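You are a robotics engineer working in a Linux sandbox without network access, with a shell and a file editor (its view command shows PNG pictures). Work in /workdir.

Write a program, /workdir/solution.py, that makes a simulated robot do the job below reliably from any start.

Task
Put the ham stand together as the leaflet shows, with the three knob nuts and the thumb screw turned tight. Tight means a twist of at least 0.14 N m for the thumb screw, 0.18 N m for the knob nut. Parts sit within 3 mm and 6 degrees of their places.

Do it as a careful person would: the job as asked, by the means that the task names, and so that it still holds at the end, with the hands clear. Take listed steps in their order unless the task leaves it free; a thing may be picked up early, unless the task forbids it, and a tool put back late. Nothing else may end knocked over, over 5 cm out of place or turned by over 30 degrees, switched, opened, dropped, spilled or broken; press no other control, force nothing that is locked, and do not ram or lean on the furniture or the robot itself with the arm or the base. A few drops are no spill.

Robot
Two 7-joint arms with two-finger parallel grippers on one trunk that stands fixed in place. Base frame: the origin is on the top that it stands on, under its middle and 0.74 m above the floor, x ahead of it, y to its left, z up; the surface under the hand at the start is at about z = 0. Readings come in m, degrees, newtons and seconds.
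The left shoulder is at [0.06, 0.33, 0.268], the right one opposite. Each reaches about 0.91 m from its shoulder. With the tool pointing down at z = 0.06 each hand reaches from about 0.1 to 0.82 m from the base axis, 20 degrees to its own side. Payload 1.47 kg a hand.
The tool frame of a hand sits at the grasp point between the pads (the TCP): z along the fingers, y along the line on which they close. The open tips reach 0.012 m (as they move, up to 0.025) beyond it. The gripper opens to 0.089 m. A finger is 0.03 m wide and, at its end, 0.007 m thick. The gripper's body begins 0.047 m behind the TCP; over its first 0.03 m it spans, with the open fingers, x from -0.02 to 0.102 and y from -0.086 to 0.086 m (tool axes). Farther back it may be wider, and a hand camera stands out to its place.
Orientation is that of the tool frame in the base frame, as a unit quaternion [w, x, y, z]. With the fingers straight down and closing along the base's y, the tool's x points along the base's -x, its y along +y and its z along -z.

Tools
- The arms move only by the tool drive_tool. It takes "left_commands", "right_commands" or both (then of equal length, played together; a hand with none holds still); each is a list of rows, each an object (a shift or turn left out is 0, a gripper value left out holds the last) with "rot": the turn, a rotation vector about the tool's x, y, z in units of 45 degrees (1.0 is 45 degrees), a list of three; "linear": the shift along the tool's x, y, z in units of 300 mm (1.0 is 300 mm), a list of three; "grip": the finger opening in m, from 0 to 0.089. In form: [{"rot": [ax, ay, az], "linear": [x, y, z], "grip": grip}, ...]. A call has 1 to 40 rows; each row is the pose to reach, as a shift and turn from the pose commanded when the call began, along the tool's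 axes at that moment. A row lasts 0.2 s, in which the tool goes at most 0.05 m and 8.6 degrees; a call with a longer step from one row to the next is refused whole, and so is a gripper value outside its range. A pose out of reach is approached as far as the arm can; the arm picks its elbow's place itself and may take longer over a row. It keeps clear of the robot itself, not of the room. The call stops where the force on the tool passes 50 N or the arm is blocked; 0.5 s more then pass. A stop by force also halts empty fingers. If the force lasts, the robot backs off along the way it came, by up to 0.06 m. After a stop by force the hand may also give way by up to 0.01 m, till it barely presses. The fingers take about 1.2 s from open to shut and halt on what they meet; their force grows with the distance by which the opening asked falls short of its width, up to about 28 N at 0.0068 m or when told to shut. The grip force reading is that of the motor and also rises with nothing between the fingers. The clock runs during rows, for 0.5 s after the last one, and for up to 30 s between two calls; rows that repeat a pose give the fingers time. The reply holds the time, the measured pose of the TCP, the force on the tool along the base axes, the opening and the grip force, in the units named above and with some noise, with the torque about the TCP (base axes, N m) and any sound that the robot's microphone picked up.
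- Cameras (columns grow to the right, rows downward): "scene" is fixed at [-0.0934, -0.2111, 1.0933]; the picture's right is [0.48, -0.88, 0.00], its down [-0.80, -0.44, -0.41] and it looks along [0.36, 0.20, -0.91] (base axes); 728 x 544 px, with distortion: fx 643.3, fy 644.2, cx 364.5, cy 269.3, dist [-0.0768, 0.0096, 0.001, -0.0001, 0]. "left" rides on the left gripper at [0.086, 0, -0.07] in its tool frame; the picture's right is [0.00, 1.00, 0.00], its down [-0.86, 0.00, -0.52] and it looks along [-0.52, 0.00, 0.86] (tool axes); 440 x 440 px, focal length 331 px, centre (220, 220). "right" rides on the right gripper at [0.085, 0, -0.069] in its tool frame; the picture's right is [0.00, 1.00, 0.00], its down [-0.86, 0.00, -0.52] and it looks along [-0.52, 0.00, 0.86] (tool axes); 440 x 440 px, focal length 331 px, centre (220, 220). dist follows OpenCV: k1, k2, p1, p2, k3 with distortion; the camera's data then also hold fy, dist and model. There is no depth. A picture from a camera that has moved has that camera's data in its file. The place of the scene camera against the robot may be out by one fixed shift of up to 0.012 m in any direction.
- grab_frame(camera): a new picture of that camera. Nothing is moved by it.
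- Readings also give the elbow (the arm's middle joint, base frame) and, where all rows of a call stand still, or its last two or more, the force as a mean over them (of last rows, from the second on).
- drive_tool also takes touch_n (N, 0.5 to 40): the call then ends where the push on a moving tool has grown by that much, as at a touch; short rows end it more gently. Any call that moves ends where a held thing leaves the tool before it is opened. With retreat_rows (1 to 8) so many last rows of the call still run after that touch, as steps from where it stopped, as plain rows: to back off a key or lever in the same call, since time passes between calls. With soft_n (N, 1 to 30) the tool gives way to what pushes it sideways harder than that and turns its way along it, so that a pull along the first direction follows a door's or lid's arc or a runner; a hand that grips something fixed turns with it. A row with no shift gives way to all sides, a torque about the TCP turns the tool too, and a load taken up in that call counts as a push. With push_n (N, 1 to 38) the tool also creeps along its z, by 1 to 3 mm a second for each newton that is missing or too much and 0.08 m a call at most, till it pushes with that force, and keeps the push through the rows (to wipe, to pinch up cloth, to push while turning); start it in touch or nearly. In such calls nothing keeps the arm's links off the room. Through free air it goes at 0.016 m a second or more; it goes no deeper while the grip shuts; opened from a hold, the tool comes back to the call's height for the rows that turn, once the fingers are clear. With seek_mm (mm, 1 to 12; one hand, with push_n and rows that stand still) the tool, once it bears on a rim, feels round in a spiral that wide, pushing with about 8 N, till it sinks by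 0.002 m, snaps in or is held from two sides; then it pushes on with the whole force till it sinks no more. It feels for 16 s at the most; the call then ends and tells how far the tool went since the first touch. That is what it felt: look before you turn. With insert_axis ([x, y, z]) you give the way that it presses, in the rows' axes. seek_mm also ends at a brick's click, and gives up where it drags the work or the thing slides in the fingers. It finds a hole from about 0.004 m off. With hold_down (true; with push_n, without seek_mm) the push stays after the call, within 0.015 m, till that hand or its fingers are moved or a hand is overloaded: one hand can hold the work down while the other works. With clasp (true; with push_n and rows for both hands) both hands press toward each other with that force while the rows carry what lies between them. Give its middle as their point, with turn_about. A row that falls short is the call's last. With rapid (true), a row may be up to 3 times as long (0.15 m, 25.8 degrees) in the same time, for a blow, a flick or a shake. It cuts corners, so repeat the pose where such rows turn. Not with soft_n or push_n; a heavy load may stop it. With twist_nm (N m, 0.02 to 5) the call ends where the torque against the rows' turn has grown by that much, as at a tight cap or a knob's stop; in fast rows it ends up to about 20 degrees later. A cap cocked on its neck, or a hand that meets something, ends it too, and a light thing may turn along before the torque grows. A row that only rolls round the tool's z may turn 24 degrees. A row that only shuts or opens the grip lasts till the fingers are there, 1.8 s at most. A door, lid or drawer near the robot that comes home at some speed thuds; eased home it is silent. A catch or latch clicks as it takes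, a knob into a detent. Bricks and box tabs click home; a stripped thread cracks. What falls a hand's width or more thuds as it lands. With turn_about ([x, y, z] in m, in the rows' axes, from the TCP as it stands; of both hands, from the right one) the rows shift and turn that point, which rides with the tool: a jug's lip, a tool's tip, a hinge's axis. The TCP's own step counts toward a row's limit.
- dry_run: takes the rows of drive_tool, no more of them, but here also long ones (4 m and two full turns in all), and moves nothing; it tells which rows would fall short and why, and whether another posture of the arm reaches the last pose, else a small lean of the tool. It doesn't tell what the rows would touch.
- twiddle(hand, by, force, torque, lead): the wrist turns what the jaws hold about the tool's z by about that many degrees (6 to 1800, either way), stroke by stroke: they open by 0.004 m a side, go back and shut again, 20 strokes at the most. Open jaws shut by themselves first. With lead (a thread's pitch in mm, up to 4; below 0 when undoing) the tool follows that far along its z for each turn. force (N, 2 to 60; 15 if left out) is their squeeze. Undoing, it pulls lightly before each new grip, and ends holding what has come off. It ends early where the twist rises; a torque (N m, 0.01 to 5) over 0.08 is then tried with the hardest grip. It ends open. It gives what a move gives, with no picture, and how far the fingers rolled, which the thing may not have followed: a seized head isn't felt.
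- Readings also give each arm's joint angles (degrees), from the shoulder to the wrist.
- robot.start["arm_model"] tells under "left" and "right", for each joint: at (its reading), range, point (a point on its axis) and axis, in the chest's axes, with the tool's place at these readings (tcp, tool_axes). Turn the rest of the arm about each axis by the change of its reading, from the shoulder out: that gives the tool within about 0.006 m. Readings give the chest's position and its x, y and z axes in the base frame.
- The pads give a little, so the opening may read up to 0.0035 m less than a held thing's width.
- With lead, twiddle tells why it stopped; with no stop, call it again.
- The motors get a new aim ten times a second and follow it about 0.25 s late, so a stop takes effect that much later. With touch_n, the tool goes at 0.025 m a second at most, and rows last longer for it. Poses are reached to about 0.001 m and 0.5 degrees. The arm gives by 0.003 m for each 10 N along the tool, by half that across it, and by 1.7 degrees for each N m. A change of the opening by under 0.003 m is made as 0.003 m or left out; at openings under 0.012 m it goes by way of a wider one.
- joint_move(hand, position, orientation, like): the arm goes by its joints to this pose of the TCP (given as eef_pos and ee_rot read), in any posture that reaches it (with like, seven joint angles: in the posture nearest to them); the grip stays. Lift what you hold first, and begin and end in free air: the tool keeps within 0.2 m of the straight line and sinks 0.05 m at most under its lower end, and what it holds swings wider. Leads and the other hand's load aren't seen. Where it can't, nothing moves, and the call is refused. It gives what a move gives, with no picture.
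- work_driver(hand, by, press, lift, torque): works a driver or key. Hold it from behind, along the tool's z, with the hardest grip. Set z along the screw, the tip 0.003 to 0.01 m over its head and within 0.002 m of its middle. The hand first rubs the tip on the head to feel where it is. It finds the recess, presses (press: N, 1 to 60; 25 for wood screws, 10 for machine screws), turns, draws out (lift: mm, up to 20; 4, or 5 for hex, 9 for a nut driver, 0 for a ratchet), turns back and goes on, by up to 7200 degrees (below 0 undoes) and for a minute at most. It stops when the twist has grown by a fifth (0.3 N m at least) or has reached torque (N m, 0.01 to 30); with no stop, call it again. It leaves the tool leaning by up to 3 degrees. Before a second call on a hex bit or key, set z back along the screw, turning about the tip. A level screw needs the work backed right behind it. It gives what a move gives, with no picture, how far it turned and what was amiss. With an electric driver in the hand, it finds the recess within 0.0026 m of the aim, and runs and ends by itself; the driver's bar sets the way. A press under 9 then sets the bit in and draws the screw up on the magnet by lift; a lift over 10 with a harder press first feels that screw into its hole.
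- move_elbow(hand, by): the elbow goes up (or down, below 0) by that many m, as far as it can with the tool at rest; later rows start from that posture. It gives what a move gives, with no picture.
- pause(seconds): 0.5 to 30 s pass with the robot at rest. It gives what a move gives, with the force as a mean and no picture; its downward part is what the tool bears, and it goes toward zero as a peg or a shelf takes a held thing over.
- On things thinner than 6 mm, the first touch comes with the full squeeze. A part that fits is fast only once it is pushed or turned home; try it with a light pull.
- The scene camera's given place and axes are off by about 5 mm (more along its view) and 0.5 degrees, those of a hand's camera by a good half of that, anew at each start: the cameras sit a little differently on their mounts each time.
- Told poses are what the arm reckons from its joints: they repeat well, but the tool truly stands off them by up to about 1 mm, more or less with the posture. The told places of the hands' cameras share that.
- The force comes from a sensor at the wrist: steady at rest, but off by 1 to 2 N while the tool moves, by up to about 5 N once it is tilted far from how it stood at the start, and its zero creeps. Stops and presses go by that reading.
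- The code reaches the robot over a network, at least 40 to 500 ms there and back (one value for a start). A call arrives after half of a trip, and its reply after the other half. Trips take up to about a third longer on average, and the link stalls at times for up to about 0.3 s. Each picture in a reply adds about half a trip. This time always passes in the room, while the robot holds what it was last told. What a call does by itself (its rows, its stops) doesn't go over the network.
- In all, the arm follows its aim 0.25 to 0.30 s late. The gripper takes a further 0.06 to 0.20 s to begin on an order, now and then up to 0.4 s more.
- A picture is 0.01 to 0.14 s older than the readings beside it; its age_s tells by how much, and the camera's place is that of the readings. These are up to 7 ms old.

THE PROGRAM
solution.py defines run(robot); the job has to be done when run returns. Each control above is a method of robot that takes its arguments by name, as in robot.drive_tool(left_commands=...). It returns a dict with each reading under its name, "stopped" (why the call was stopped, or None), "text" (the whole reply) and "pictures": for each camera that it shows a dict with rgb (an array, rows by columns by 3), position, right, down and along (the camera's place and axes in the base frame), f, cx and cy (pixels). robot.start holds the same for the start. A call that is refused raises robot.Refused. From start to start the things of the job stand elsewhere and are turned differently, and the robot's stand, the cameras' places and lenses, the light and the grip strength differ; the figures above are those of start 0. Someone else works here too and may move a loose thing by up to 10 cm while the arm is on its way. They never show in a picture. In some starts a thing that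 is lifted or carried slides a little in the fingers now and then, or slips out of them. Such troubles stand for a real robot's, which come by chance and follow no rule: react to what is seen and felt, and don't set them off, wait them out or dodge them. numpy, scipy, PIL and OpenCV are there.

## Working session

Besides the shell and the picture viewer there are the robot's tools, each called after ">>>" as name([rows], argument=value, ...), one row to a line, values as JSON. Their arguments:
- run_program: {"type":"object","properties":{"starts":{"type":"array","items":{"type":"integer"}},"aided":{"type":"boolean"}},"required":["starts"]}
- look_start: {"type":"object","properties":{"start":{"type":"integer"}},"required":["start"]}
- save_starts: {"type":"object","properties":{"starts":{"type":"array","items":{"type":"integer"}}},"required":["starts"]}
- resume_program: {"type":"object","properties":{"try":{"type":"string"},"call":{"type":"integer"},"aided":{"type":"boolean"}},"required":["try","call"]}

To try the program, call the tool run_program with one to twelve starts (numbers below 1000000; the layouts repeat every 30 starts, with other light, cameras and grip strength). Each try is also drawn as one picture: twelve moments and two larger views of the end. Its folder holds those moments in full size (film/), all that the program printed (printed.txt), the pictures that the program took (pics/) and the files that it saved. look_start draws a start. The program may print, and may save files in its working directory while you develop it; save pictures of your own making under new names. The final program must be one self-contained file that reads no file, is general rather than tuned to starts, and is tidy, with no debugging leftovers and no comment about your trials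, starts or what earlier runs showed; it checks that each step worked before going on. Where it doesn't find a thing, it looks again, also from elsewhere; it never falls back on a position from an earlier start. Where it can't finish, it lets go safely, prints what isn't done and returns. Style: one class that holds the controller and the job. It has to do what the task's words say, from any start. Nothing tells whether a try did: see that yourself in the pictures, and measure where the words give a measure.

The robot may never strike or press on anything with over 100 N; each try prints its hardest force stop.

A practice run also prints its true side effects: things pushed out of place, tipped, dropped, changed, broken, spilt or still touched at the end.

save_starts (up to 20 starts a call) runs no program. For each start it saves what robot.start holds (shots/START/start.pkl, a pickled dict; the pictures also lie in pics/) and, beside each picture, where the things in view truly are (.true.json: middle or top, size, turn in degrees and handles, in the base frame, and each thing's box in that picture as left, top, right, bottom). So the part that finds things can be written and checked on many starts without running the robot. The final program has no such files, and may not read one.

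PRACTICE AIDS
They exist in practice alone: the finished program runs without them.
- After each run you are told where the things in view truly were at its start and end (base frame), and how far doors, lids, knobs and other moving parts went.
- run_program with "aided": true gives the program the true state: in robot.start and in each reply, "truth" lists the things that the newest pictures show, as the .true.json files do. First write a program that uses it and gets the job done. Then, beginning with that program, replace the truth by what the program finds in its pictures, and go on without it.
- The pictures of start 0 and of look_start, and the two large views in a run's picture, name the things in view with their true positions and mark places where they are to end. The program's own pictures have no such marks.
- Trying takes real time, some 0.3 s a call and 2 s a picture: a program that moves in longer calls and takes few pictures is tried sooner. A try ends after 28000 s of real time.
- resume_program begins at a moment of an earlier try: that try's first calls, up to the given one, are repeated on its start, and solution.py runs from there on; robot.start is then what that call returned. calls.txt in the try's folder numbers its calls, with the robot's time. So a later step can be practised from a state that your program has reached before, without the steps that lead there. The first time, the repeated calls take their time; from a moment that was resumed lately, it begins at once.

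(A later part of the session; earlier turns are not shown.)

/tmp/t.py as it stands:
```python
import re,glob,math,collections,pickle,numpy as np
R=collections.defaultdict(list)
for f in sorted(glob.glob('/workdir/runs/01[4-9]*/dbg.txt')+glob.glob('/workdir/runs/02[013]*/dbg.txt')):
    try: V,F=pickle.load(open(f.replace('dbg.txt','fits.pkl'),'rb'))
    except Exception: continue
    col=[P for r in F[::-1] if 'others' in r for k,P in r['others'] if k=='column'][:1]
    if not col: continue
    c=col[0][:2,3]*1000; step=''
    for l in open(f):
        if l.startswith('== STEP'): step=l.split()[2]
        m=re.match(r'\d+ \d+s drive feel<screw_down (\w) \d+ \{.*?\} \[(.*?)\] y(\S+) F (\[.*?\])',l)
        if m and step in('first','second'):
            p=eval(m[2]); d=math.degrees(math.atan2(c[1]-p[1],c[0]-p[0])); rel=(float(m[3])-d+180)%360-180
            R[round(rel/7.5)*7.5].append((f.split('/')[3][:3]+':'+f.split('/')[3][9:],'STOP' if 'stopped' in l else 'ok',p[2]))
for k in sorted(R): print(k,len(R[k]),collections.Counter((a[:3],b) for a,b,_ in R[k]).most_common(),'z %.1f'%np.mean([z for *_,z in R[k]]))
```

```bash
cd /workdir; cat tmp/t.py; wc -l src/*.py solution.py; cat dev/build.sh
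```

```text
def run(robot):
    job=HamStand(robot)
    def show(t): print(t,job.state['time_s'],job.state['left_joint angles'],job.state['right_joint angles'],job.state['stopped'])
    job.unfold(); show('unfold')
    job.take_turn('right'); show('right')
    job.travel(job.outlook(.42,-25)); show('out')
    job.take_turn('left'); show('left')
    for d,b in ((.16,45),(.15,45),(.14,45),(.14,20),(.14,70),(.13,45)):
        P=shift(.06+d*math.cos(math.radians(b)),-.33+d*math.sin(math.radians(b)),.13)@turn(z=180)@DOWN
        try:
            job.parked=lambda h:[]
            if d==.16: job.travel(shift(z=.1)@shift(.05,.05)@P)
            job.move(P); print(d,b,'ok',[k for k in job.state if 'reach' in k])
        except RuntimeError as e: print(d,b,e)
    job.take_turn('right'); show('right')
    for d,b in ((.16,45),(.15,45),(.14,45),(.14,20),(.14,70),(.13,45)):
        P=shift(.06+d*math.cos(math.radians(b)),.33-d*math.sin(math.radians(b)),.13)@turn(z=180)@DOWN
        try:
            if d==.16: job.travel(shift(z=.1)@shift(.05,-.05)@P)
            job.move(P); print(d,b,'ok',[k for k in job.state if 'reach' in k])
        except RuntimeError as e: print(d,b,e)
    job.park(); show('end')
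    85 src/a_geometry.py
   204 src/b_shapes.py
   412 src/c_vision.py
   213 src/d_arms.py
   855 src/e_job.py
  1799 solution.py
  3568 total
#!/bin/bash
cd /workdir
python3 - "$@" <<'P'
import sys
t='\n\n'.join(open(f'/workdir/src/{n}.py').read().strip('\n')+'\n' for n in('a_geometry','b_shapes','c_vision','d_arms','e_job'))
for extra in sys.argv[1:]: t+=open(f'/workdir/dev/{extra}.py').read()
open('/workdir/solution.py','w').write(t); compile(t,'solution.py','exec'); print(len(t.splitlines()),'lines')
P
```

>>> run_program(starts=[3,13,20,28], aided=true)

```text
start 3: the program ran to its end; ended at 103 s after 56 calls; force stops 0; side effects: none; picture: runs/025_start3/film.png
truly, at the start (base frame, m): ham stand board middle [0.306, 0.073, 0.029], turned -91.0 degrees; column middle [0.291, 0.539, 0.043], turned -100.0 degrees; square arm middle [0.255, 0.425, 0.067], turned -90.0 degrees; hoop middle [0.34, 0.425, 0.063], turned -90.0 degrees; cradle block middle [0.216, -0.206, 0.01], turned -24.0 degrees; swivel cradle middle [0.258, -0.413, 0.031], turned -53.0 degrees; drip dish middle [0.583, -0.278, 0.012], turned 134.0 degrees; knob nut middle [0.31, 0.332, 0.01], turned -121.0 degrees; knob nut middle [0.45, -0.072, 0.01], turned -79.0 degrees; thumb screw middle [0.38, -0.396, 0.019], turned -41.0 degrees; leaflet middle [0.606, 0.031, 0.133], turned -93.0 degrees
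truly, at the end (base frame, m): ham stand board middle [0.306, 0.073, 0.029], turned -91.0 degrees; column middle [0.291, 0.539, 0.043], turned -100.0 degrees; square arm middle [0.255, 0.425, 0.067], turned -90.0 degrees; hoop middle [0.34, 0.425, 0.063], turned -90.0 degrees; cradle block middle [0.216, -0.206, 0.01], turned -24.0 degrees; swivel cradle middle [0.258, -0.413, 0.031], turned -53.0 degrees; drip dish middle [0.583, -0.278, 0.012], turned 134.0 degrees; knob nut middle [0.31, 0.332, 0.01], turned -121.0 degrees; knob nut middle [0.45, -0.072, 0.01], turned -79.0 degrees; thumb screw middle [0.38, -0.396, 0.019], turned -41.0 degrees
unfold 10.8 [24.1, -36.6, 0.5, 120.5, 0.5, 72.8, -0.5] [-82.8, 3.7, -2.3, 52.3, -0.2, 143.8, -0.2] None
right 18.7 [-79.4, 4.0, -6.3, 51.9, 0.3, 144.0, -0.4] [-82.8, 3.7, -2.3, 52.3, -0.2, 143.8, -0.2] None
out 25.0 [-79.4, 4.1, -6.3, 51.9, 0.3, 144.0, -0.4] [24.3, -36.0, 0.2, 119.8, 0.6, 73.3, -0.5] None
left 32.9 [-79.4, 4.0, -6.3, 51.9, 0.3, 144.0, -0.5] [-83.5, 4.3, -1.9, 51.6, 0.2, 144.4, 0.0] None
0.16 45 ok []
0.15 45 the left hand fell short of a pose: stopped in row 2 (left hand): the arm was blocked (arm near the other arm); the commanded pose is now the measured one
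0.14 45 the left hand fell short of a pose: out of reach
0.14 20 the left hand fell short of a pose: out of reach
0.14 70 ok ['left hand out of reach, approached as far as the arm can']
0.13 45 the left hand fell short of a pose: out of reach
right 68.7 [-76.1, 4.1, -10.0, 51.8, 0.6, 144.2, -0.9] [-83.4, 4.3, -2.0, 51.6, 0.2, 144.4, 0.0] None
0.16 45 ok ['right hand out of reach, approached as far as the arm can']
0.15 45 the right hand fell short of a pose: out of reach
0.14 45 the right hand fell short of a pose: out of reach
0.14 20 the right hand fell short of a pose: out of reach
0.14 70 the right hand fell short of a pose: out of reach
0.13 45 the right hand fell short of a pose: out of reach
end 103.3 [-76.1, 4.1, -10.1, 51.9, 0.6, 144.2, -0.9] [-80.0, 3.9, -5.6, 52.0, 0.2, 143.9, -0.5] None

start 13: the program ran to its end; ended at 113 s after 55 calls; force stops 0; side effects: none; picture: runs/025_start13/film.png
truly, at the start (base frame, m): ham stand board middle [0.295, 0.15, 0.029], turned -90.0 degrees; column middle [0.164, 0.541, 0.043], turned -21.0 degrees; square arm middle [0.255, 0.525, 0.067], turned -90.0 degrees; hoop middle [0.34, 0.525, 0.063], turned -90.0 degrees; cradle block middle [0.309, -0.116, 0.01], turned -164.0 degrees; swivel cradle middle [0.421, -0.334, 0.031], turned 77.0 degrees; drip dish middle [0.447, -0.079, 0.012], turned 16.0 degrees; knob nut middle [0.165, 0.166, 0.01], turned -158.0 degrees; knob nut middle [0.479, 0.042, 0.01], turned 4.0 degrees; knob nut middle [0.445, 0.293, 0.01], turned 67.0 degrees; thumb screw middle [0.141, -0.011, 0.019], turned 79.0 degrees; leaflet middle [0.639, 0.192, 0.133], turned -85.0 degrees
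truly, at the end (base frame, m): ham stand board middle [0.295, 0.15, 0.029], turned -90.0 degrees; column middle [0.164, 0.541, 0.043], turned -21.0 degrees; square arm middle [0.255, 0.525, 0.067], turned -90.0 degrees; hoop middle [0.34, 0.525, 0.063], turned -90.0 degrees; cradle block middle [0.309, -0.116, 0.01], turned -164.0 degrees; swivel cradle middle [0.421, -0.334, 0.031], turned 77.0 degrees; drip dish middle [0.447, -0.079, 0.012], turned 16.0 degrees; knob nut middle [0.165, 0.166, 0.01], turned -158.0 degrees; knob nut middle [0.479, 0.042, 0.01], turned 4.0 degrees; knob nut middle [0.445, 0.293, 0.01], turned 67.0 degrees; thumb screw middle [0.141, -0.011, 0.019], turned 79.0 degrees
unfold 10.8 [24.2, -36.2, 0.5, 119.9, 0.6, 73.3, -0.4] [-83.3, 3.9, -2.0, 52.0, 0.0, 143.9, -0.1] None
right 19.7 [-78.5, 4.2, -7.1, 51.7, 0.1, 144.2, -0.6] [-83.2, 3.9, -2.0, 52.0, 0.1, 143.9, -0.1] None
out 26.3 [-78.5, 4.2, -7.1, 51.7, 0.2, 144.3, -0.6] [24.0, -36.1, 0.4, 120.1, 0.8, 73.0, -0.6] None
left 35.1 [-78.5, 4.2, -7.1, 51.7, 0.1, 144.2, -0.6] [-77.6, 4.1, -8.2, 51.9, 0.4, 144.0, -0.7] None
0.16 45 ok ['left hand out of reach, approached as far as the arm can']
0.15 45 the left hand fell short of a pose: out of reach
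0.14 45 the left hand fell short of a pose: out of reach
0.14 20 the left hand fell short of a pose: out of reach
0.14 70 the left hand fell short of a pose: out of reach
0.13 45 the left hand fell short of a pose: out of reach
right 74.9 [-82.8, 4.0, -2.3, 51.9, 0.1, 144.1, -0.4] [-77.6, 4.1, -8.3, 51.9, 0.4, 144.0, -0.7] None
0.16 45 ok []
0.15 45 ok ['right hand out of reach, approached as far as the arm can']
0.14 45 the right hand fell short of a pose: out of reach
0.14 20 the right hand fell short of a pose: out of reach
0.14 70 ok ['right hand out of reach, approached as far as the arm can']
0.13 45 the right hand fell short of a pose: out of reach
end 112.6 [-82.8, 3.9, -2.5, 52.0, 0.2, 144.0, 0.0] [-76.6, 4.0, -9.2, 51.9, 0.3, 144.1, -0.7] None

start 20: the program ran to its end; ended at 110 s after 56 calls; force stops 0; side effects: none; picture: runs/025_start20/film.png
truly, at the start (base frame, m): ham stand board middle [0.31, 0.163, 0.029], turned -89.0 degrees; column middle [0.294, 0.441, 0.043], turned 83.0 degrees; square arm middle [0.255, 0.525, 0.067], turned -90.0 degrees; hoop middle [0.34, 0.525, 0.063], turned -90.0 degrees; cradle block middle [0.275, -0.129, 0.01], turned 11.0 degrees; swivel cradle middle [0.447, -0.248, 0.031], turned -64.0 degrees; drip dish middle [0.558, -0.098, 0.012], turned -62.0 degrees; knob nut middle [0.462, 0.239, 0.01], turned 133.0 degrees; knob nut middle [0.432, 0.456, 0.01], turned -15.0 degrees; knob nut middle [0.13, 0.132, 0.01], turned -18.0 degrees; thumb screw middle [0.102, -0.03, 0.019], turned 23.0 degrees; leaflet middle [0.644, 0.199, 0.133], turned -90.0 degrees
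truly, at the end (base frame, m): ham stand board middle [0.31, 0.163, 0.029], turned -89.0 degrees; column middle [0.294, 0.441, 0.043], turned 83.0 degrees; square arm middle [0.255, 0.525, 0.067], turned -90.0 degrees; hoop middle [0.34, 0.525, 0.063], turned -90.0 degrees; cradle block middle [0.275, -0.129, 0.01], turned 11.0 degrees; swivel cradle middle [0.447, -0.248, 0.031], turned -64.0 degrees; drip dish middle [0.558, -0.098, 0.012], turned -62.0 degrees; knob nut middle [0.462, 0.239, 0.01], turned 133.0 degrees; knob nut middle [0.432, 0.456, 0.01], turned -15.0 degrees; knob nut middle [0.13, 0.132, 0.01], turned -18.0 degrees; thumb screw middle [0.102, -0.03, 0.019], turned 23.0 degrees
unfold 11.3 [23.5, -36.4, 0.8, 120.3, 1.0, 73.0, -1.1] [-83.9, 4.0, -1.4, 52.0, 0.1, 144.0, -0.3] None
right 19.6 [-80.9, 4.4, -4.7, 51.6, 0.3, 144.5, -0.2] [-83.9, 4.0, -1.4, 52.0, 0.1, 144.0, -0.3] None
out 26.1 [-80.9, 4.1, -4.7, 51.9, 0.4, 144.2, -0.2] [24.3, -36.1, 0.2, 120.1, 0.4, 73.1, -0.6] None
left 34.9 [-80.9, 4.1, -4.7, 51.9, 0.4, 144.1, -0.2] [-78.9, 4.3, -6.7, 51.4, 0.2, 144.4, -0.3] None
0.16 45 ok ['left hand out of reach, approached as far as the arm can']
0.15 45 the left hand fell short of a pose: out of reach
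0.14 45 the left hand fell short of a pose: out of reach
0.14 20 the left hand fell short of a pose: out of reach
0.14 70 the left hand fell short of a pose: out of reach
0.13 45 the left hand fell short of a pose: out of reach
right 72.9 [-79.5, 4.1, -6.0, 51.8, 0.3, 144.1, -0.5] [-78.8, 4.3, -6.8, 51.4, 0.2, 144.4, -0.4] None
0.16 45 ok ['right hand out of reach, approached as far as the arm can']
0.15 45 the right hand fell short of a pose: out of reach
0.14 45 the right hand fell short of a pose: out of reach
0.14 20 the right hand fell short of a pose: out of reach
0.14 70 the right hand fell short of a pose: out of reach
0.13 45 the right hand fell short of a pose: out of reach
end 109.4 [-79.4, 3.9, -6.1, 52.1, 0.2, 144.0, -0.6] [-79.1, 4.3, -6.5, 51.5, 0.2, 144.4, -0.5] None

start 28: the program ran to its end; ended at 120 s after 58 calls; force stops 1, the hardest at 50 N; side effects: none; picture: runs/025_start28/film.png
truly, at the start (base frame, m): ham stand board middle [0.416, 0.049, 0.029], turned 89.0 degrees; column middle [0.613, -0.209, 0.043], turned -146.0 degrees; square arm middle [0.445, -0.325, 0.067], turned 90.0 degrees; hoop middle [0.36, -0.325, 0.063], turned 90.0 degrees; cradle block middle [0.617, 0.281, 0.01], turned 47.0 degrees; swivel cradle middle [0.486, 0.54, 0.031], turned 64.0 degrees; drip dish middle [0.42, 0.322, 0.012], turned -128.0 degrees; knob nut middle [0.414, -0.208, 0.01], turned -126.0 degrees; knob nut middle [0.176, 0.301, 0.01], turned 40.0 degrees; knob nut middle [0.557, -0.05, 0.01], turned 81.0 degrees; thumb screw middle [0.225, 0.387, 0.019], turned 34.0 degrees; leaflet middle [0.184, -0.023, 0.133], turned 91.0 degrees
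truly, at the end (base frame, m): ham stand board middle [0.416, 0.049, 0.029], turned 89.0 degrees; column middle [0.613, -0.209, 0.043], turned -146.0 degrees; square arm middle [0.445, -0.325, 0.067], turned 90.0 degrees; hoop middle [0.36, -0.325, 0.063], turned 90.0 degrees; cradle block middle [0.617, 0.281, 0.01], turned 47.0 degrees; swivel cradle middle [0.486, 0.54, 0.031], turned 64.0 degrees; drip dish middle [0.42, 0.322, 0.012], turned -128.0 degrees; knob nut middle [0.414, -0.208, 0.01], turned -126.0 degrees; knob nut middle [0.176, 0.301, 0.01], turned 40.0 degrees; knob nut middle [0.557, -0.05, 0.01], turned 81.0 degrees; thumb screw middle [0.225, 0.387, 0.019], turned 34.0 degrees
unfold 12.8 [24.7, -36.2, 0.2, 119.9, 0.2, 73.2, -0.4] [-83.3, 3.8, -1.9, 52.2, 0.1, 143.9, 0.1] None
right 21.5 [-79.2, 3.7, -6.3, 52.3, 0.1, 143.8, -0.5] [-83.3, 3.8, -1.9, 52.2, 0.1, 143.9, 0.1] None
out 28.1 [-79.2, 3.8, -6.3, 52.3, 0.1, 143.8, -0.5] [24.2, -36.2, 0.5, 120.0, 0.4, 73.4, -0.4] None
left 36.8 [-79.2, 3.7, -6.3, 52.3, 0.1, 143.8, -0.5] [-80.1, 4.3, -5.7, 51.4, 0.4, 144.4, -0.6] None
0.16 45 ok []
0.15 45 the left hand fell short of a pose: stopped in row 1 (left hand): the arm was blocked (hand on something outside); the commanded pose is now the measured one
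0.14 45 the left hand fell short of a pose: out of reach
0.14 20 the left hand fell short of a pose: out of reach
0.14 70 the left hand fell short of a pose: out of reach
0.13 45 the left hand fell short of a pose: out of reach
right 77.9 [-74.6, 3.9, -11.6, 52.2, 0.6, 144.0, -0.9] [-80.0, 4.3, -5.8, 51.4, 0.4, 144.4, -0.6] None
0.16 45 the right hand fell short of a pose: stopped in row 4 (right hand): the force on the tool passed its limit at 50 N (the readings are from after the stop); the commanded pose is now the measured one
0.15 45 the right hand fell short of a pose: out of reach
0.14 45 the right hand fell short of a pose: out of reach
0.14 20 the right hand fell short of a pose: out of reach
0.14 70 the right hand fell short of a pose: out of reach
0.13 45 the right hand fell short of a pose: out of reach
end 120.3 [-74.5, 3.8, -11.7, 52.4, 0.6, 143.9, -0.9] [-84.0, 4.1, -1.1, 51.8, 0.0, 144.2, -0.1] None
```

```bash
cd /workdir; cat src/d_arms.py; head -30 runs/025_start3/calls.txt | cut -c1-330
```

```text
# --------------------------------------------------------------------------------- arms and grips

WIDEST = 0.089
DOWN = turn(y=180)


def arm_from(model, chest):
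    axes, points = unit(np.array(model["axis"])), np.array(model["point"]) + chest
    twists = np.zeros((7, 4, 4))
    twists[:, :3, :3], twists[:, :3, 3] = np.cross(np.eye(3), axes[:, None]), np.cross(points, axes)
    return Record(at=np.array(model["at"]), limits=np.array(model["range"]), axes=axes, points=points, twists=twists,
                  home=frame(model["tool_axes"], np.array(model["tcp"]) + chest), shoulder=points[0],
                  span=np.linalg.norm(points[3] - points[1]) + np.linalg.norm(points[5] - points[3]))


def forward(arm, joints):
    """For rows of joint angles: the tool's poses, and a point on each joint's axis with its direction."""
    angles = np.radians(joints - arm.at).T[..., None, None]
    steps = EYE + np.sin(angles) * arm.twists[:, None] + (1 - np.cos(angles)) * (arm.twists @ arm.twists)[:, None]
    chain = np.stack(list(itertools.accumulate(steps, np.matmul)), 1)
    return (chain[:, -1] @ arm.home, (chain[..., :3, :3] @ arm.points[..., None])[..., 0] + chain[..., :3, 3],
            (chain[..., :3, :3] @ arm.axes[..., None])[..., 0])


def postures(arm, poses):
    """Elbow-up joint angles for these tool poses, and how much strain each means (infinite: out of reach)."""
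    wrists = poses[:, :3, 3] - 0.25 * poses[:, :3, 2] - arm.shoulder
    joints = np.tile([0.0, -20, 0, 100, 0, 80, 0], (len(poses), 1))
    joints[:, 0] = np.degrees(np.arctan2(wrists[:, 1], wrists[:, 0])) * arm.axes[0, 2]
    roll = inverse(forward(arm, joints)[0]) @ poses
    sense = arm.axes[6] @ arm.home[:3, 2]
    joints[:, 6] = sense * np.degrees(np.arctan2(roll[:, 1, 0] - roll[:, 0, 1], roll[:, 0, 0] + roll[:, 1, 1]))
    free = [0, 1, 3, 4, 5, 6]
    for _ in range(14):
        tools, points, axes = forward(arm, joints)
        error = np.hstack([poses[:, :3, 3] - tools[:, :3, 3], 0.15 * np.cross(tools[:, :3, :3], poses[:, :3, :3], axis=1).sum(2)])
        slopes = np.dstack([np.cross(axes, tools[:, None, :3, 3] - points), 0.3 * axes])[:, free]
        step = np.linalg.solve(slopes @ slopes.transpose(0, 2, 1) + 1e-4 * np.eye(6), slopes @ error[..., None])[..., 0]
        joints[:, free] += np.degrees(step * np.minimum(1, 0.4 / (np.abs(step).max(1, keepdims=True) + 1e-9)))
    joints[:, 6] = (joints[:, 6] + 180) % 360 - 180
    slack = np.minimum(joints - arm.limits[:, 0], arm.limits[:, 1] - joints) - (15, 5, 0, 2, 15, 8, 15)
    stretch = arm.span - 0.006 - np.linalg.norm(points[:, 5] - arm.shoulder, axis=1)
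    strain = np.exp(-np.abs(slack.min(1)) / 10) + np.exp(-np.abs(stretch) / 0.02) + (joints[:, 4] / 90) ** 2
    fine = (np.linalg.norm(error, axis=1) < 5e-4) & (slack.min(1) > 0) & (stretch > 0) & (joints[:, 5] > 10)
    return joints, np.where(fine, strain, np.inf)


@functools.lru_cache(maxsize=64)
def hand_balls(width, opening):
    """Balls (middle and radius, in the tool frame) that cover a hand which works between these two openings."""
    inner, tip = opening / 2 / MM, finger_reach(width) / MM
    elbow_y, elbow_z = np.array(knuckle(opening)) / MM
    side = [(x, inner + 3.8, tip - z, 3.8) for x in (-11.5, -4, 4, 11.5) for z in (3.8, 11)]
    side += [(x, inner + 7, tip - z, 7) for x in (-9, 0, 9) for z in (18, 28, 38)]
    side += [(x, y, z, 11) for x in (-6, 6) for y, z in ((inner + 14, tip - 48), (inner + 21, tip - 60), (elbow_y, elbow_z))]
    side += [(0, (elbow_y + 35) / 2, (elbow_z - 90) / 2, 17), (0, 27, -71, 25), (0, 22, -100, 31), (0, 10, -132, 40)]
    middle = [(0, 0, -71, 25), (0, 0, -165, 50), (0, 0, -205, 50), (0, 0, -250, 52), (-42, 0, -91, 21), (-42, 0, -110, 21),
              (92, 0, -81, 21), (71, 0, -98, 11), (54, 0, -113, 11)]
    return np.vstack([side, np.array(side) * (1, -1, 1, 1), middle]) * MM


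def box_distance(thing, points):
    """How far these points are from the box round a thing."""
    local = moved(inverse(thing.pose), points)
    return np.linalg.norm(local - np.clip(local, thing.shape.corners.min(0), thing.shape.corners.max(0)), axis=-1)


def clearance(arm, joints, balls, things):
    """For each posture, the least room between the arm, with these balls on its tool, and the things or the table."""
    tools, points, _ = forward(arm, joints)
    forearm = points[:, None, 3] + np.linspace(0, 1, 7)[:, None] * (points[:, 5] - points[:, 3])[:, None]
    centres = np.concatenate([balls[:, :3] @ tools[:, :3, :3].transpose(0, 2, 1) + tools[:, None, :3, 3], forearm], 1)
    radii = np.broadcast_to(np.r_[balls[:, 3], 0.07, 0.075, 0.075, 0.07, 0.06, 0.055, 0.055], centres.shape[:2])
    room = np.minimum(centres[..., 2] - radii + 0.004, 0.04)
    for thing in things:
        boxed = box_distance(thing, centres) - radii
        near = boxed < room
        closer = depth_outside(thing.shape.planes, moved(inverse(thing.pose), centres[near])).min(1) - radii[near]
        room[near] = np.minimum(room[near], np.maximum(boxed[near], closer))
    return room.min(1)


def effort(arm, poses, balls, things, margin):
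    """For each tool pose, what speaks against it: the arm's strain and a lack of room (infinite: it can't be)."""
    joints, costs = postures(arm, poses)
    reached = np.isfinite(costs)
    if reached.any():
        room = clearance(arm, joints[reached], balls, things)
        costs[reached] += np.where(room > margin, 2 * np.exp(-room.clip(margin) / 0.006), np.inf)
    return costs


def hold(point, across, width, depth, dislike=0.0):
    """The grips that close across a point of a part, from every side; the fingertips go past it by depth."""
    point, width, across = np.array(point) * MM, width * MM, unit(np.array(across, float))
    down = unit(across * across[2] - (0, 0, 1))
    middle = frame([np.cross(across, down), across, down], point)
    return [Record(pose=middle @ turn(y=pitch) @ turn(z=roll) @ shift(z=depth * MM - finger_reach(width)), point=point,
                   width=width, dislike=dislike) for pitch in range(0, 360, 15) for roll in (0, 180)]


def holds(point, across, width, depth, shallow, dislike=0.0):
    """Grips at a depth, and shallower ones for where there is no room for those."""
    return hold(point, across, width, depth, dislike) + hold(point, across, width, shallow, dislike + 0.5)


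def knob_holds(height, width):
    return [grip for across in circle(2, sides=24)[:12] for grip in holds((0, 0, height), (*across, 0), width, 5, 0)]


X, Y = (1, 0, 0), (0, 1, 0)
GRIPS = {
    "board": hold((60, 0, 35), X, 48, 5),
    "column": hold((0, 0, 70), X, 30, 13) + holds((0, 0, 70), Y, 30, 13, 4),
    "block": [grip for x in (-25, 0, 35) for grip in holds((x, 0, 11), Y, 50, 6, 0, abs(x + 25) / 200)],
    "cradle": holds((0, 0, 28), X, 44, 6, 0) + hold((0, 0, 6), Y, 12, 3, 3.0)
    + [grip for x in (-13, 13) for y in (-1, 1) for grip in hold((x, y * 44.5, 56.2), (0, -y * 0.675, 0.738), 4, 9, 1.5)],
    "arm": [grip for z in (111, 14) for across in (X, Y) for grip in holds((0, 0, z), across, 22, 14, 3)],
    "hoop": hold((0, 0, 108), X, 22, 10) + holds((0, 0, 69.5), Y, 78, 4, -1, 1.0),
    "dish": hold((0, 0, 18), X, 55.6, 6)
    + [grip for side in (-1, 1)
       for grip in hold((side * 26.7, 0, 18), X, 2.3, 6, 0.3) + hold((0, side * 53.7, 18), Y, 2.3, 6, 2.0)],
    "nut": knob_holds(12, 31),
    "screw": knob_holds(31, 32),
}


def opening_for(width):
    return min(width + 0.016, WIDEST)


@functools.lru_cache(maxsize=None)
def grips_of(kind):
    """The grips of a kind that the open hand can slide onto."""
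    def free(grip):
        balls = np.vstack([hand_balls(grip.width, opening_for(grip.width)) - (0, 0, back, 0) for back in (0, 0.015, 0.03, 0.05)])
        return (depth_outside(SHAPES[kind].planes, moved(grip.pose, balls[:, :3])).min(1) > balls[:, 3] + MM).all()
    return [grip for grip in GRIPS[kind] if free(grip)]


def squared_up(grip, tool):
    """The grip that results when the fingers close on a part from this tool pose, given in the part's frame."""
    across = grip.pose[:3, 1]
    pose = shift(*grip.point) @ turn(*np.degrees(np.cross(tool[:3, 1], across))) @ shift(*-grip.point) @ tool
    return Record(**{**vars(grip), "pose": shift(*across * (across @ (grip.point - pose[:3, 3]))) @ pose})


def longest_run(costs, most):
    """The start and length of the longest stretch of finite costs round a circle, and the cheapest of those."""
    twice = np.r_[costs, costs]
    for length in range(most, 0, -1):
        sums = [twice[start:start + length].mean() for start in range(len(costs))]
        if np.isfinite(min(sums)):
            return int(np.argmin(sums)), length
    return 0, 0


def lean(poses):
    """How far these tool poses are from pointing straight down, in degrees."""
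    return np.degrees(np.arccos(np.clip(-poses[..., 2, 2], -1, 1)))


def line(start, end, stride=0.045, swing=8.0):
    """Rows that lead straight from one pose to another."""
    distance, angle = apart(start, end)
    return between(start, end, max(1, math.ceil(distance / stride), math.ceil(angle / swing)))


def sweep(arm, start, end):
    """Rows that lead from one posture to another by the joints."""
    fine = forward(arm, np.linspace(start, end, 21))[0]
    longest = max(max(distance / 0.044, angle / 7.8) for distance, angle in map(apart, fine, fine[1:]))
    return list(forward(arm, np.linspace(start, end, math.ceil(20 * longest + 1e-6) + 1)[1:])[0])


def raised(arm, pose, height, balls, things):
    """The pose lifted to a height, as straight as the arm's reach and the room allow; None if it can't get there."""
    rise, inward = height - pose[2, 3], unit(np.r_[arm.shoulder[:2] - pose[:2, 3], 0])
    if rise < MM:
        return pose
    best, most = None, -np.inf
    for pull, side in ((0, 0), (0.3, 0), (0.6, 0), (1, 0), (-0.5, 0), (0.3, 0.4), (0.3, -0.4)):
        slant = inward * pull + np.cross(inward, (0, 0, side)) + (0, 0, 1)
        way = np.array([shift(*slant * up) @ pose for up in np.linspace(0, rise, 7)])
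        joints, strain = postures(arm, way)
        if np.isfinite(strain[-1]):
            room = clearance(arm, joints, balls, things)
            if room.min() > min(room[0], 0.01) - MM:
                return way[-1]
            if room.min() > most:
                best, most = way[-1], room.min()
    return best


def route(arm, start, goal, balls, things, margin):
    """The rows of the best way between two poses: up, over by the joints, and down. There are none if it lacks room."""
    best, least = [], np.inf
    for height in sorted({0.0, start[2, 3], goal[2, 3], *np.arange(0.12, 0.56, 0.04)}):
        first, last = (raised(arm, pose, height, balls, things) for pose in (start, goal))
        if first is None or last is None:
            continue
        poses = [start, *line(start, first), *sweep(arm, *postures(arm, np.array([first, last]))[0]), *line(last, goal)]
        rows = [row for before, row in zip(poses, poses[1:]) if not np.allclose(row, before, atol=1e-4)] or [goal]
        if len(rows) > least:
            break
        fine = np.array([start, *[pose for pair in zip([start, *rows], rows) for pose in between(*pair, 2)]])
        room = clearance(arm, postures(arm, fine)[0], balls, things)
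        gone = np.r_[0, np.cumsum(np.linalg.norm(np.diff(fine[:, :3, 3], axis=0), axis=1))]
        wanted = np.minimum(0.025, np.minimum(room[0] + 0.15 * gone, room[-1] + 0.15 * (gone[-1] - gone)) - 0.002)
        cost = len(rows) + 3000 * max(0.0, (wanted - room).max())
        if cost < least and (room > np.minimum(wanted - 0.002, margin)).all():
            best, least = rows, cost
    return best
1 3.5 s joint_move
2 5.9 s drive_tool
3 7.1 s joint_move
4 10.8 s joint_move
5 15.1 s drive_tool
6 17.1 s joint_move
7 17.8 s joint_move
8 18.7 s joint_move
9 23.1 s drive_tool
10 25.0 s joint_move
11 29.3 s drive_tool
12 31.3 s joint_move
13 32.1 s joint_move
14 32.9 s joint_move
15 37.3 s drive_tool
16 38.8 s joint_move
17 43.1 s drive_tool
18 44.5 s joint_move
19 46.3 s drive_tool
20 47.3 s drive_tool
21 48.1 s drive_tool
22 48.9 s drive_tool
23 49.6 s drive_tool
24 50.4 s drive_tool
25 51.2 s drive_tool
26 52.4 s drive_tool
27 53.2 s drive_tool
28 54.0 s drive_tool
29 57.4 s drive_tool
30 60.9 s drive_tool
```

```bash
cd /workdir; sed -n 1,330p src/e_job.py
```

```text
# ---------------------------------------------------------------------------------------- the job

def leaflet_step(name, kind, on, seat, entry, twist=0.0):
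    """The part sits at seat in the frame of what it is on, entry below where the two first meet. A knob has a least twist."""
    return Record(name=name, kind=kind, on=on, seat=shift(*np.array(seat) * MM), entry=entry * MM, twist=twist)


STEPS = (leaflet_step("column", "column", "board", (-135, 0, 26), 17),
         leaflet_step("first knob nut", "nut", "board", (*STUDS[0], 31), 12, 0.2),
         leaflet_step("second knob nut", "nut", "board", (*STUDS[1], 31), 12, 0.2),
         leaflet_step("cradle block", "block", "board", (90, 0, 26), 32),
         leaflet_step("third knob nut", "nut", "board", (*STUDS[2], 46), 12, 0.2),
         leaflet_step("swivel cradle", "cradle", "cradle block", (45, 0, 2), 18),
         leaflet_step("square arm", "arm", "column", (0, 0, 5), 80),
         leaflet_step("hoop", "hoop", "square arm", (0, 0, 99), 26),
         leaflet_step("thumb screw", "screw", "hoop", (0, 0, 98), 16, 0.16),
         leaflet_step("drip dish", "dish", "board", (-45, 0, 20), 6))
RACK = {"arm": shift(-0.05, 0, 0.004) @ turn(z=90), "hoop": shift(0.035, 0, 0.006) @ turn(z=90)}
SEARCH_ORDER = ("column", "hoop", "block", "dish", "cradle", "arm", "screw", "nut")
OUTLOOKS = ((0.42, (-60, -25, 10, 45)), (0.32, (-80, -40, 0, 40, 80)), (0.5, (-45, -10, 25, 60)))  # reach, bearings
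PITCH = 1.25 * MM
PARKED, SWIVEL = 85, 55  # the bearing of a waiting hand, and how much farther its broad shoulder is turned
NOTCH = 7.5  # degrees between the poses of a turning stroke
HOVER = 0.08  # how far back from a grip the hand first looks at the part
LIFT = 0.05
SQUEEZE = 0.011  # by how much the opening asked for falls short of a gripped width
PLAY = 4.5  # degrees by which the square arm can turn in the column, either way
MARGIN = 0.002  # the room that plans keep round the hand, as long as there are such plans
TRIES = 16


def destination(poses, rise, stroke=0, watched=None):
    """Poses that would all do for a part, with the room wanted above them and for turning it on to the next ones.

    watched is a point that the hand's camera has to see from there.
    """
    return Record(poses=np.array(poses), rise=rise, stroke=stroke, watched=watched)


class HamStand:
    """Finds the parts and mounts them in the leaflet's order. One hand works while the other is parked."""

    def __init__(self, robot):
        self.robot, self.state = robot, robot.start
        chest = np.array(self.state["chest position"])
        self.arms = {hand: arm_from(self.state["arm_model"][hand], chest) for hand in HANDS}
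        self.cameras = {hand: Record(mount=inverse(self.tool(hand)) @ picture_pose(self.state["pictures"][hand]), error=EYE)
                        for hand in HANDS}
        self.own = [thing_at("pole", EYE)] + [thing_at("mount", shift(*arm.shoulder[:2])) for arm in self.arms.values()]
        self.fixtures, self.loose, self.mounted, self.done = [], [], {}, set()
        self.hand, self.held, self.outline = "right", None, None
        self.balked, self.margin = [], MARGIN

    # ------------------------------------------------------------------------------ what is where

    def things(self, *but):
        """Everything but what the hand holds."""
        everything = [*self.own, *self.fixtures, *self.mounted.values(), *self.loose]
        return [thing for thing in everything if all(thing is not one for one in (self.held, *but))]

    def facing(self, hand, bearing):
        """The frame on the table under a hand's shoulder, turned outward by this bearing."""
        shoulder = self.arms[hand].shoulder
        return shift(*shoulder[:2]) @ turn(z=bearing * np.sign(shoulder[1]))

    def parked(self, hand):
        """The other arm, as it stands while this hand works."""
        other, = set(HANDS) - {hand}
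        return [thing_at("upper arm", self.facing(other, PARKED + SWIVEL)), thing_at("forearm", self.facing(other, PARKED))]

    def parts(self, kind):
        return [part for part in self.loose if part.kind == kind]

    def aboard(self, parts):
        """Those of these loose parts that have fallen onto the board."""
        return [part for part in parts if floor_at(moved(part.pose, part.shape.middle), self.mounted.values())[2]]

    def note(self, thing, pose):
        """Notes a thing's new pose; what is mounted goes along with the board."""
        change = pose @ inverse(thing.pose)
        for one in self.mounted.values() if thing.kind == "board" else [thing]:
            one.pose = change @ one.pose

    def seat(self, step):
        return self.mounted[step.on].pose @ step.seat

    def seats(self, step):
        """The poses in which the step's part sits right, in the tightening sense."""
        ways = [turn(z=-yaw) for yaw in range(0, 360, 15)] if step.twist else SHAPES[step.kind].twins
        return destination(self.seat(step) @ ways, step.entry + LIFT, 2 if step.twist else 0, self.seat(step)[:, 3])

    def assume(self, step, height=0.0):
        """Notes a step's part as being so far over its seat; a knob keeps its turn."""
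        part, seat = self.mounted[step.name], self.seat(step)
        part.pose = seat @ shift(z=height) @ turn(z=heading(inverse(seat) @ part.pose) if step.twist else 0)

    # ------------------------------------------------------------------------------------- moving

    def tool(self, hand=None):
        hand = hand or self.hand
        w, x, y, z = self.state[hand + "_ee_rot"]
        return frame(Rotation.from_quat([x, y, z, w]).as_matrix().T, self.state[hand + "_eef_pos"])

    def reading(self, name):
        return np.array(self.state[f"{self.hand}_{name}"])

    def call(self, control, **arguments):
        """Runs one of the robot's controls, and keeps track of what the hand holds."""
        self.state = getattr(self.robot, control)(**arguments)
        if self.held:
            self.note(self.held, self.tool() @ inverse(self.held.grip.pose))
            if self.reading("width") < self.held.grip.width - 0.007 or "left the tool" in (self.state["stopped"] or ""):
                part, self.held = self.held, None
                part.pose, part.lost = shift(z=part.home[2, 3] - part.pose[2, 3]) @ part.pose, True
                raise RuntimeError(f"the {part.kind} slipped out of the fingers")

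    def drive(self, poses, openings=(), **options):
        """Leads the working hand through these poses, a row each. Tells why it stopped early, if it did."""
        base, waiting = self.tool(), list(itertools.zip_longest(poses, openings))
        while waiting:
            rows = []
            for pose, opening in itertools.takewhile(lambda row: apart(base, row[0])[1] < 172, waiting[:40]):
                change = inverse(base) @ pose
                rows.append({"rot": (rotation_vector(change) / 45).tolist(), "linear": (change[:3, 3] / 0.3).tolist()})
                if opening is not None:
                    rows[-1]["grip"] = float(opening)
            self.call("drive_tool", **{self.hand + "_commands": rows}, **options)
            if self.state["stopped"]:
                return self.state["stopped"]
            base, waiting = waiting[len(rows) - 1][0], waiting[len(rows):]
        return None

    def go(self, poses, goal, opening=None):
        """Moves through free air towards a goal. A hand that falls short goes back a little, and shuns that goal."""
        way = [self.tool(), *line(self.tool(), poses[0]), *poses[1:]]
        stopped = self.drive([*way[1:], way[-1]], [opening])
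        gaps = [np.dot(apart(self.tool(), pose), (1, 0.002)) for pose in way]
        if stopped or gaps[-1] > 0.012:
            self.balked.append((self.hand, goal))
            back = way[max(np.argmin(gaps) - 1, 0)::-1][:3]
            self.drive(line(self.tool(), back[0]) + back[1:])
            raise RuntimeError(f"the {self.hand} hand fell short of a pose: {stopped or 'out of reach'}")

    def move(self, pose, stride=0.03):
        self.go(line(self.tool(), pose, stride), pose)

    def feel(self, pose, force, stride=0.005):
        """Goes slowly and straight to a pose. Tells whether it touched something on the way."""
        return bool(self.drive(line(self.tool(), pose, stride) + [pose], touch_n=force))

    def press(self, poses, force, **options):
        """Leads the hand through these poses while it presses straight down."""
        self.drive(poses, push_n=force, insert_axis=(-self.tool()[2, :3]).tolist(), **options)

    def fingers(self, opening):
        self.drive([self.tool()], [opening])

    def balls(self, opening=None):
        """The balls that cover the working hand and what it holds."""
        width = round(float(self.reading("width")), 3)
        balls = np.vstack([hand_balls(one, one) for one in {width, opening or width}])
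        if self.held:
            edges = self.held.shape.edges[:, :3]
            points = moved(inverse(self.held.grip.pose), edges[::max(1, len(edges) // 60)])
            balls = np.vstack([balls, np.c_[points, np.full(len(points), 0.003)]])
        return balls

    def repose(self, pose, swivel=0):
        """Goes by the joints to a pose, into the elbow-up posture that all planning takes for granted, if the robot can.

        An upright upper arm can also be swivelled outward, while the forearm stays.
        """
        arm, (x, y, z, w) = self.arms[self.hand], Rotation.from_matrix(pose[:3, :3]).as_quat().tolist()
        like = postures(arm, pose[None])[0][0]
        like[[0, 2]] -= swivel * np.sign(arm.shoulder[1])
        with contextlib.suppress(self.robot.Refused):
            self.call("joint_move", hand=self.hand, position=pose[:3, 3].tolist(), orientation=[w, x, y, z], like=like.tolist())

    def travel(self, goal, opening=None):
        """Goes to a pose round all that is in the way, and raises the elbow again wherever it has strayed."""
        arm, things = self.arms[self.hand], self.things() + self.parked(self.hand)
        rows = route(arm, self.tool(), goal, self.balls(opening), things, 0.0 if self.balked else 0.006)
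        if not rows:
            self.balked.append((self.hand, goal))
            raise RuntimeError(f"there is no free way for the {self.hand} hand")
        for leg in np.array_split(rows, math.ceil(len(rows) / 18)):
            self.go(leg, goal, opening)
            change = np.linspace(self.reading("joint angles"), postures(arm, leg[-1:])[0][0], 7)
            if abs(change[0, 2]) > 25 and clearance(arm, change, self.balls(), things).min() > 0.012:
                self.repose(leg[-1])

    def outlook(self, reach, bearing):
        """The pose from which the hand sees the table round its shoulder."""
        eye = self.facing(self.hand, bearing) @ shift(reach, 0, 0.55) @ turn(z=180) @ turn(y=23) @ DOWN
        return eye @ shift(*-self.cameras[self.hand].mount[:3, 3])

    def park(self):
        """Folds the arm up beside its shoulder, where it is out of the other's way and reaches out little."""
        pose = self.facing(self.hand, PARKED) @ shift(0.3, 0, 0.555) @ turn(y=20) @ turn(z=180) @ DOWN
        self.travel(pose)
        self.repose(pose, SWIVEL)

    def take_turn(self, hand):
        if hand != self.hand:
            self.park()
            self.hand = hand
            self.repose(self.tool())

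    def unfold(self):
        """Leaves the right arm parked, and the left one over the table."""
        self.repose(self.outlook(0.42, 45))
        self.park()
        self.hand = "left"
        self.repose(self.outlook(0.42, -25))

    # ------------------------------------------------------------------------------------ looking

    def look(self):
        picture = self.robot.grab_frame(camera=self.hand)["pictures"][self.hand]
        view = new_view(picture, self.cameras[self.hand], self.reading("eef_pos"), float(self.reading("width")))
        if self.held:
            view.riders.append(thing_at(self.held.kind, view.tool @ inverse(self.held.grip.pose)))
        return view

    def survey(self):
        """Finds everything on the table anew, and looks again from elsewhere while something is missing."""
        views = []
        for reach, bearings in OUTLOOKS:
            for hand in sorted(HANDS, key=lambda one: one != self.hand):
                order = bearings if hand == self.hand else bearings[::-1]
                self.take_turn(hand)
                for bearing in order:
                    self.travel(self.outlook(reach, bearing), WIDEST)
                    views.append(self.look())
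            if self.take_stock(views):
                return
        if "board" not in self.mounted or self.mounted["board"].lost:
            raise RuntimeError("the board is not to be seen")

    def take_stock(self, views):
        """Lists what these views show. Tells whether nothing is missing."""
        by_camera = [[view for view in views if view.camera is camera] for camera in self.cameras.values()]
        uncalibrated = [own for own in by_camera if own[0].camera.error is EYE]
        for own in by_camera:
            own[0].camera.table = table_light(own)
        self.outline = table_outline(table_map(views))
        self.fixtures, self.loose = [], []
        found = searched("board", views, self.own, self.outline)
        if not found:
            return False
        board = self.mounted.setdefault("board", found)
        self.note(board, found.pose)
        for kind in ("leaflet", "tray", "rack"):
            self.fixtures += filter(None, [searched(kind, views, self.things(), self.outline)])
        for own in uncalibrated:
            calibrate(own, [board, *self.fixtures])
        wanted = [step.kind for step in STEPS if step.name not in self.mounted]
        self.loose = [part for part in self.racked(views) if part.kind in wanted]
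        for kind in SEARCH_ORDER:
            for _ in range(wanted.count(kind) - len(self.parts(kind))):
                found = searched(kind, views, self.things(), self.outline)
                if not found and len(views) > 2 * len(OUTLOOKS[0][1]):
                    found = searched(kind, views, self.things(), self.outline, [])
                self.loose += filter(None, [found])
        for own in uncalibrated:
            calibrate(own, [board, *self.fixtures, *self.loose])
        for thing in [board, *self.fixtures, *self.loose]:
            fit = fitted(thing, views, self.things(), spread(3, 3, 1, 0.3, 0.3, 2))
            self.note(thing, settled(fit, self.things(thing), 0.003 if thing.kind in GRIPS else 1.0))
            thing.lost = False
        return len(self.loose) == len(wanted) and len(self.fixtures) == 3

    def racked(self, views):
        """The parts that stand in the rack, whichever way round it is."""
        ways = [[]]
        for rack, flip in itertools.product([thing for thing in self.fixtures if thing.kind == "rack"], (0, 180)):
            guesses = [thing_at(kind, rack.pose @ turn(z=flip) @ slot, sunk=0.03) for kind, slot in RACK.items()]
            fits = [fitted(guess, views, self.things(), spread(3, 3, 1, 0.5, 0.5, 2)) for guess in guesses]
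            ways.append([fit for fit in fits if fit.support > 0.6])
        return max(ways, key=lambda fits: sum(fit.support for fit in fits))

    def sighted(self, thing, views, unsure, wider, pivot=None, doubt=0.6):
        """The thing's pose in these views if they show it about where it should be, else None.

        A pose farther off, within wider, is believed only if its support is clearly better, and beyond doubt.
        """
        near, far = (fitted(thing, views, self.things(), one, pivot) for one in (unsure, wider))
        fit = far if far.support > max(near.support + 0.06, doubt) else near
        return fit.pose if fit.support > 0.5 and fit.length > 40 else None

    def resight(self, thing, views, unsure, wider):
        pose = self.sighted(thing, views, unsure, wider)
        if pose is None:
            thing.lost = True
            raise RuntimeError(f"the {thing.kind} is not where it was")
        self.note(thing, pose)

    def sight_turn(self, part, views, yaws):
        """Notes the part as turned by the one of these angles that fits the views best."""
        def support(pose):
            part.pose = pose
            return fitted(part, views, self.things(), spread(0.5, 0.5, 1, 0.3, 0.3, (yaws[1] - yaws[0]) / 3)).support

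        part.pose = max([part.pose @ turn(z=yaw) for yaw in yaws], key=support)

    def sight_held(self, view):
        """Notes how the held part sits in the fingers. One that isn't seen there is put back where it came from."""
        part, rider = self.held, view.riders[1]
        pivot = view.tool @ shift(*moved(inverse(part.grip.pose), part.grip.point))
        if part.kind in ("nut", "screw"):
            self.sight_turn(rider, [view], range(-15, 16, 3))
        pose = self.sighted(rider, [view], spread(0.7, 0.3, 0.4, 0.3, 0.5, 0.4), spread(4, 0.5, 4, 0.7, 7, 0.7), pivot, 0.75)
        if pose is None:
            self.put_back()
            raise RuntimeError(f"the {part.kind} is not seen in the fingers")
        rider.pose, part.grip.pose = pose, inverse(pose) @ view.tool
        part.pose = self.tool() @ inverse(part.grip.pose)

    def sight_seat(self, step, views):
        """Notes where the board is, and the part that takes this step's one."""
        board, bearer = self.mounted["board"], self.mounted[step.on]
        unsure = spread(1.5, 1.5, 0.2, 0.03, 0.03, 0.5)
        if fitted(board, views, self.things(), unsure).length > 250:
            self.resight(board, views, unsure, spread(8, 8, 0.2, 0.03, 0.03, 3))
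        if bearer is not board:
            pose = self.sighted(bearer, views, spread(0.7, 0.7, 0.2, 0.5, 0.5, 2), spread(1.5, 1.5, 0.5, 1.5, 1.5, 5))
            bearer.pose = bearer.pose if pose is None else pose

    def vantage(self, point, height, views=()):
        """A view down on a point from about this height, and from another side than these views; None if there is none."""
```

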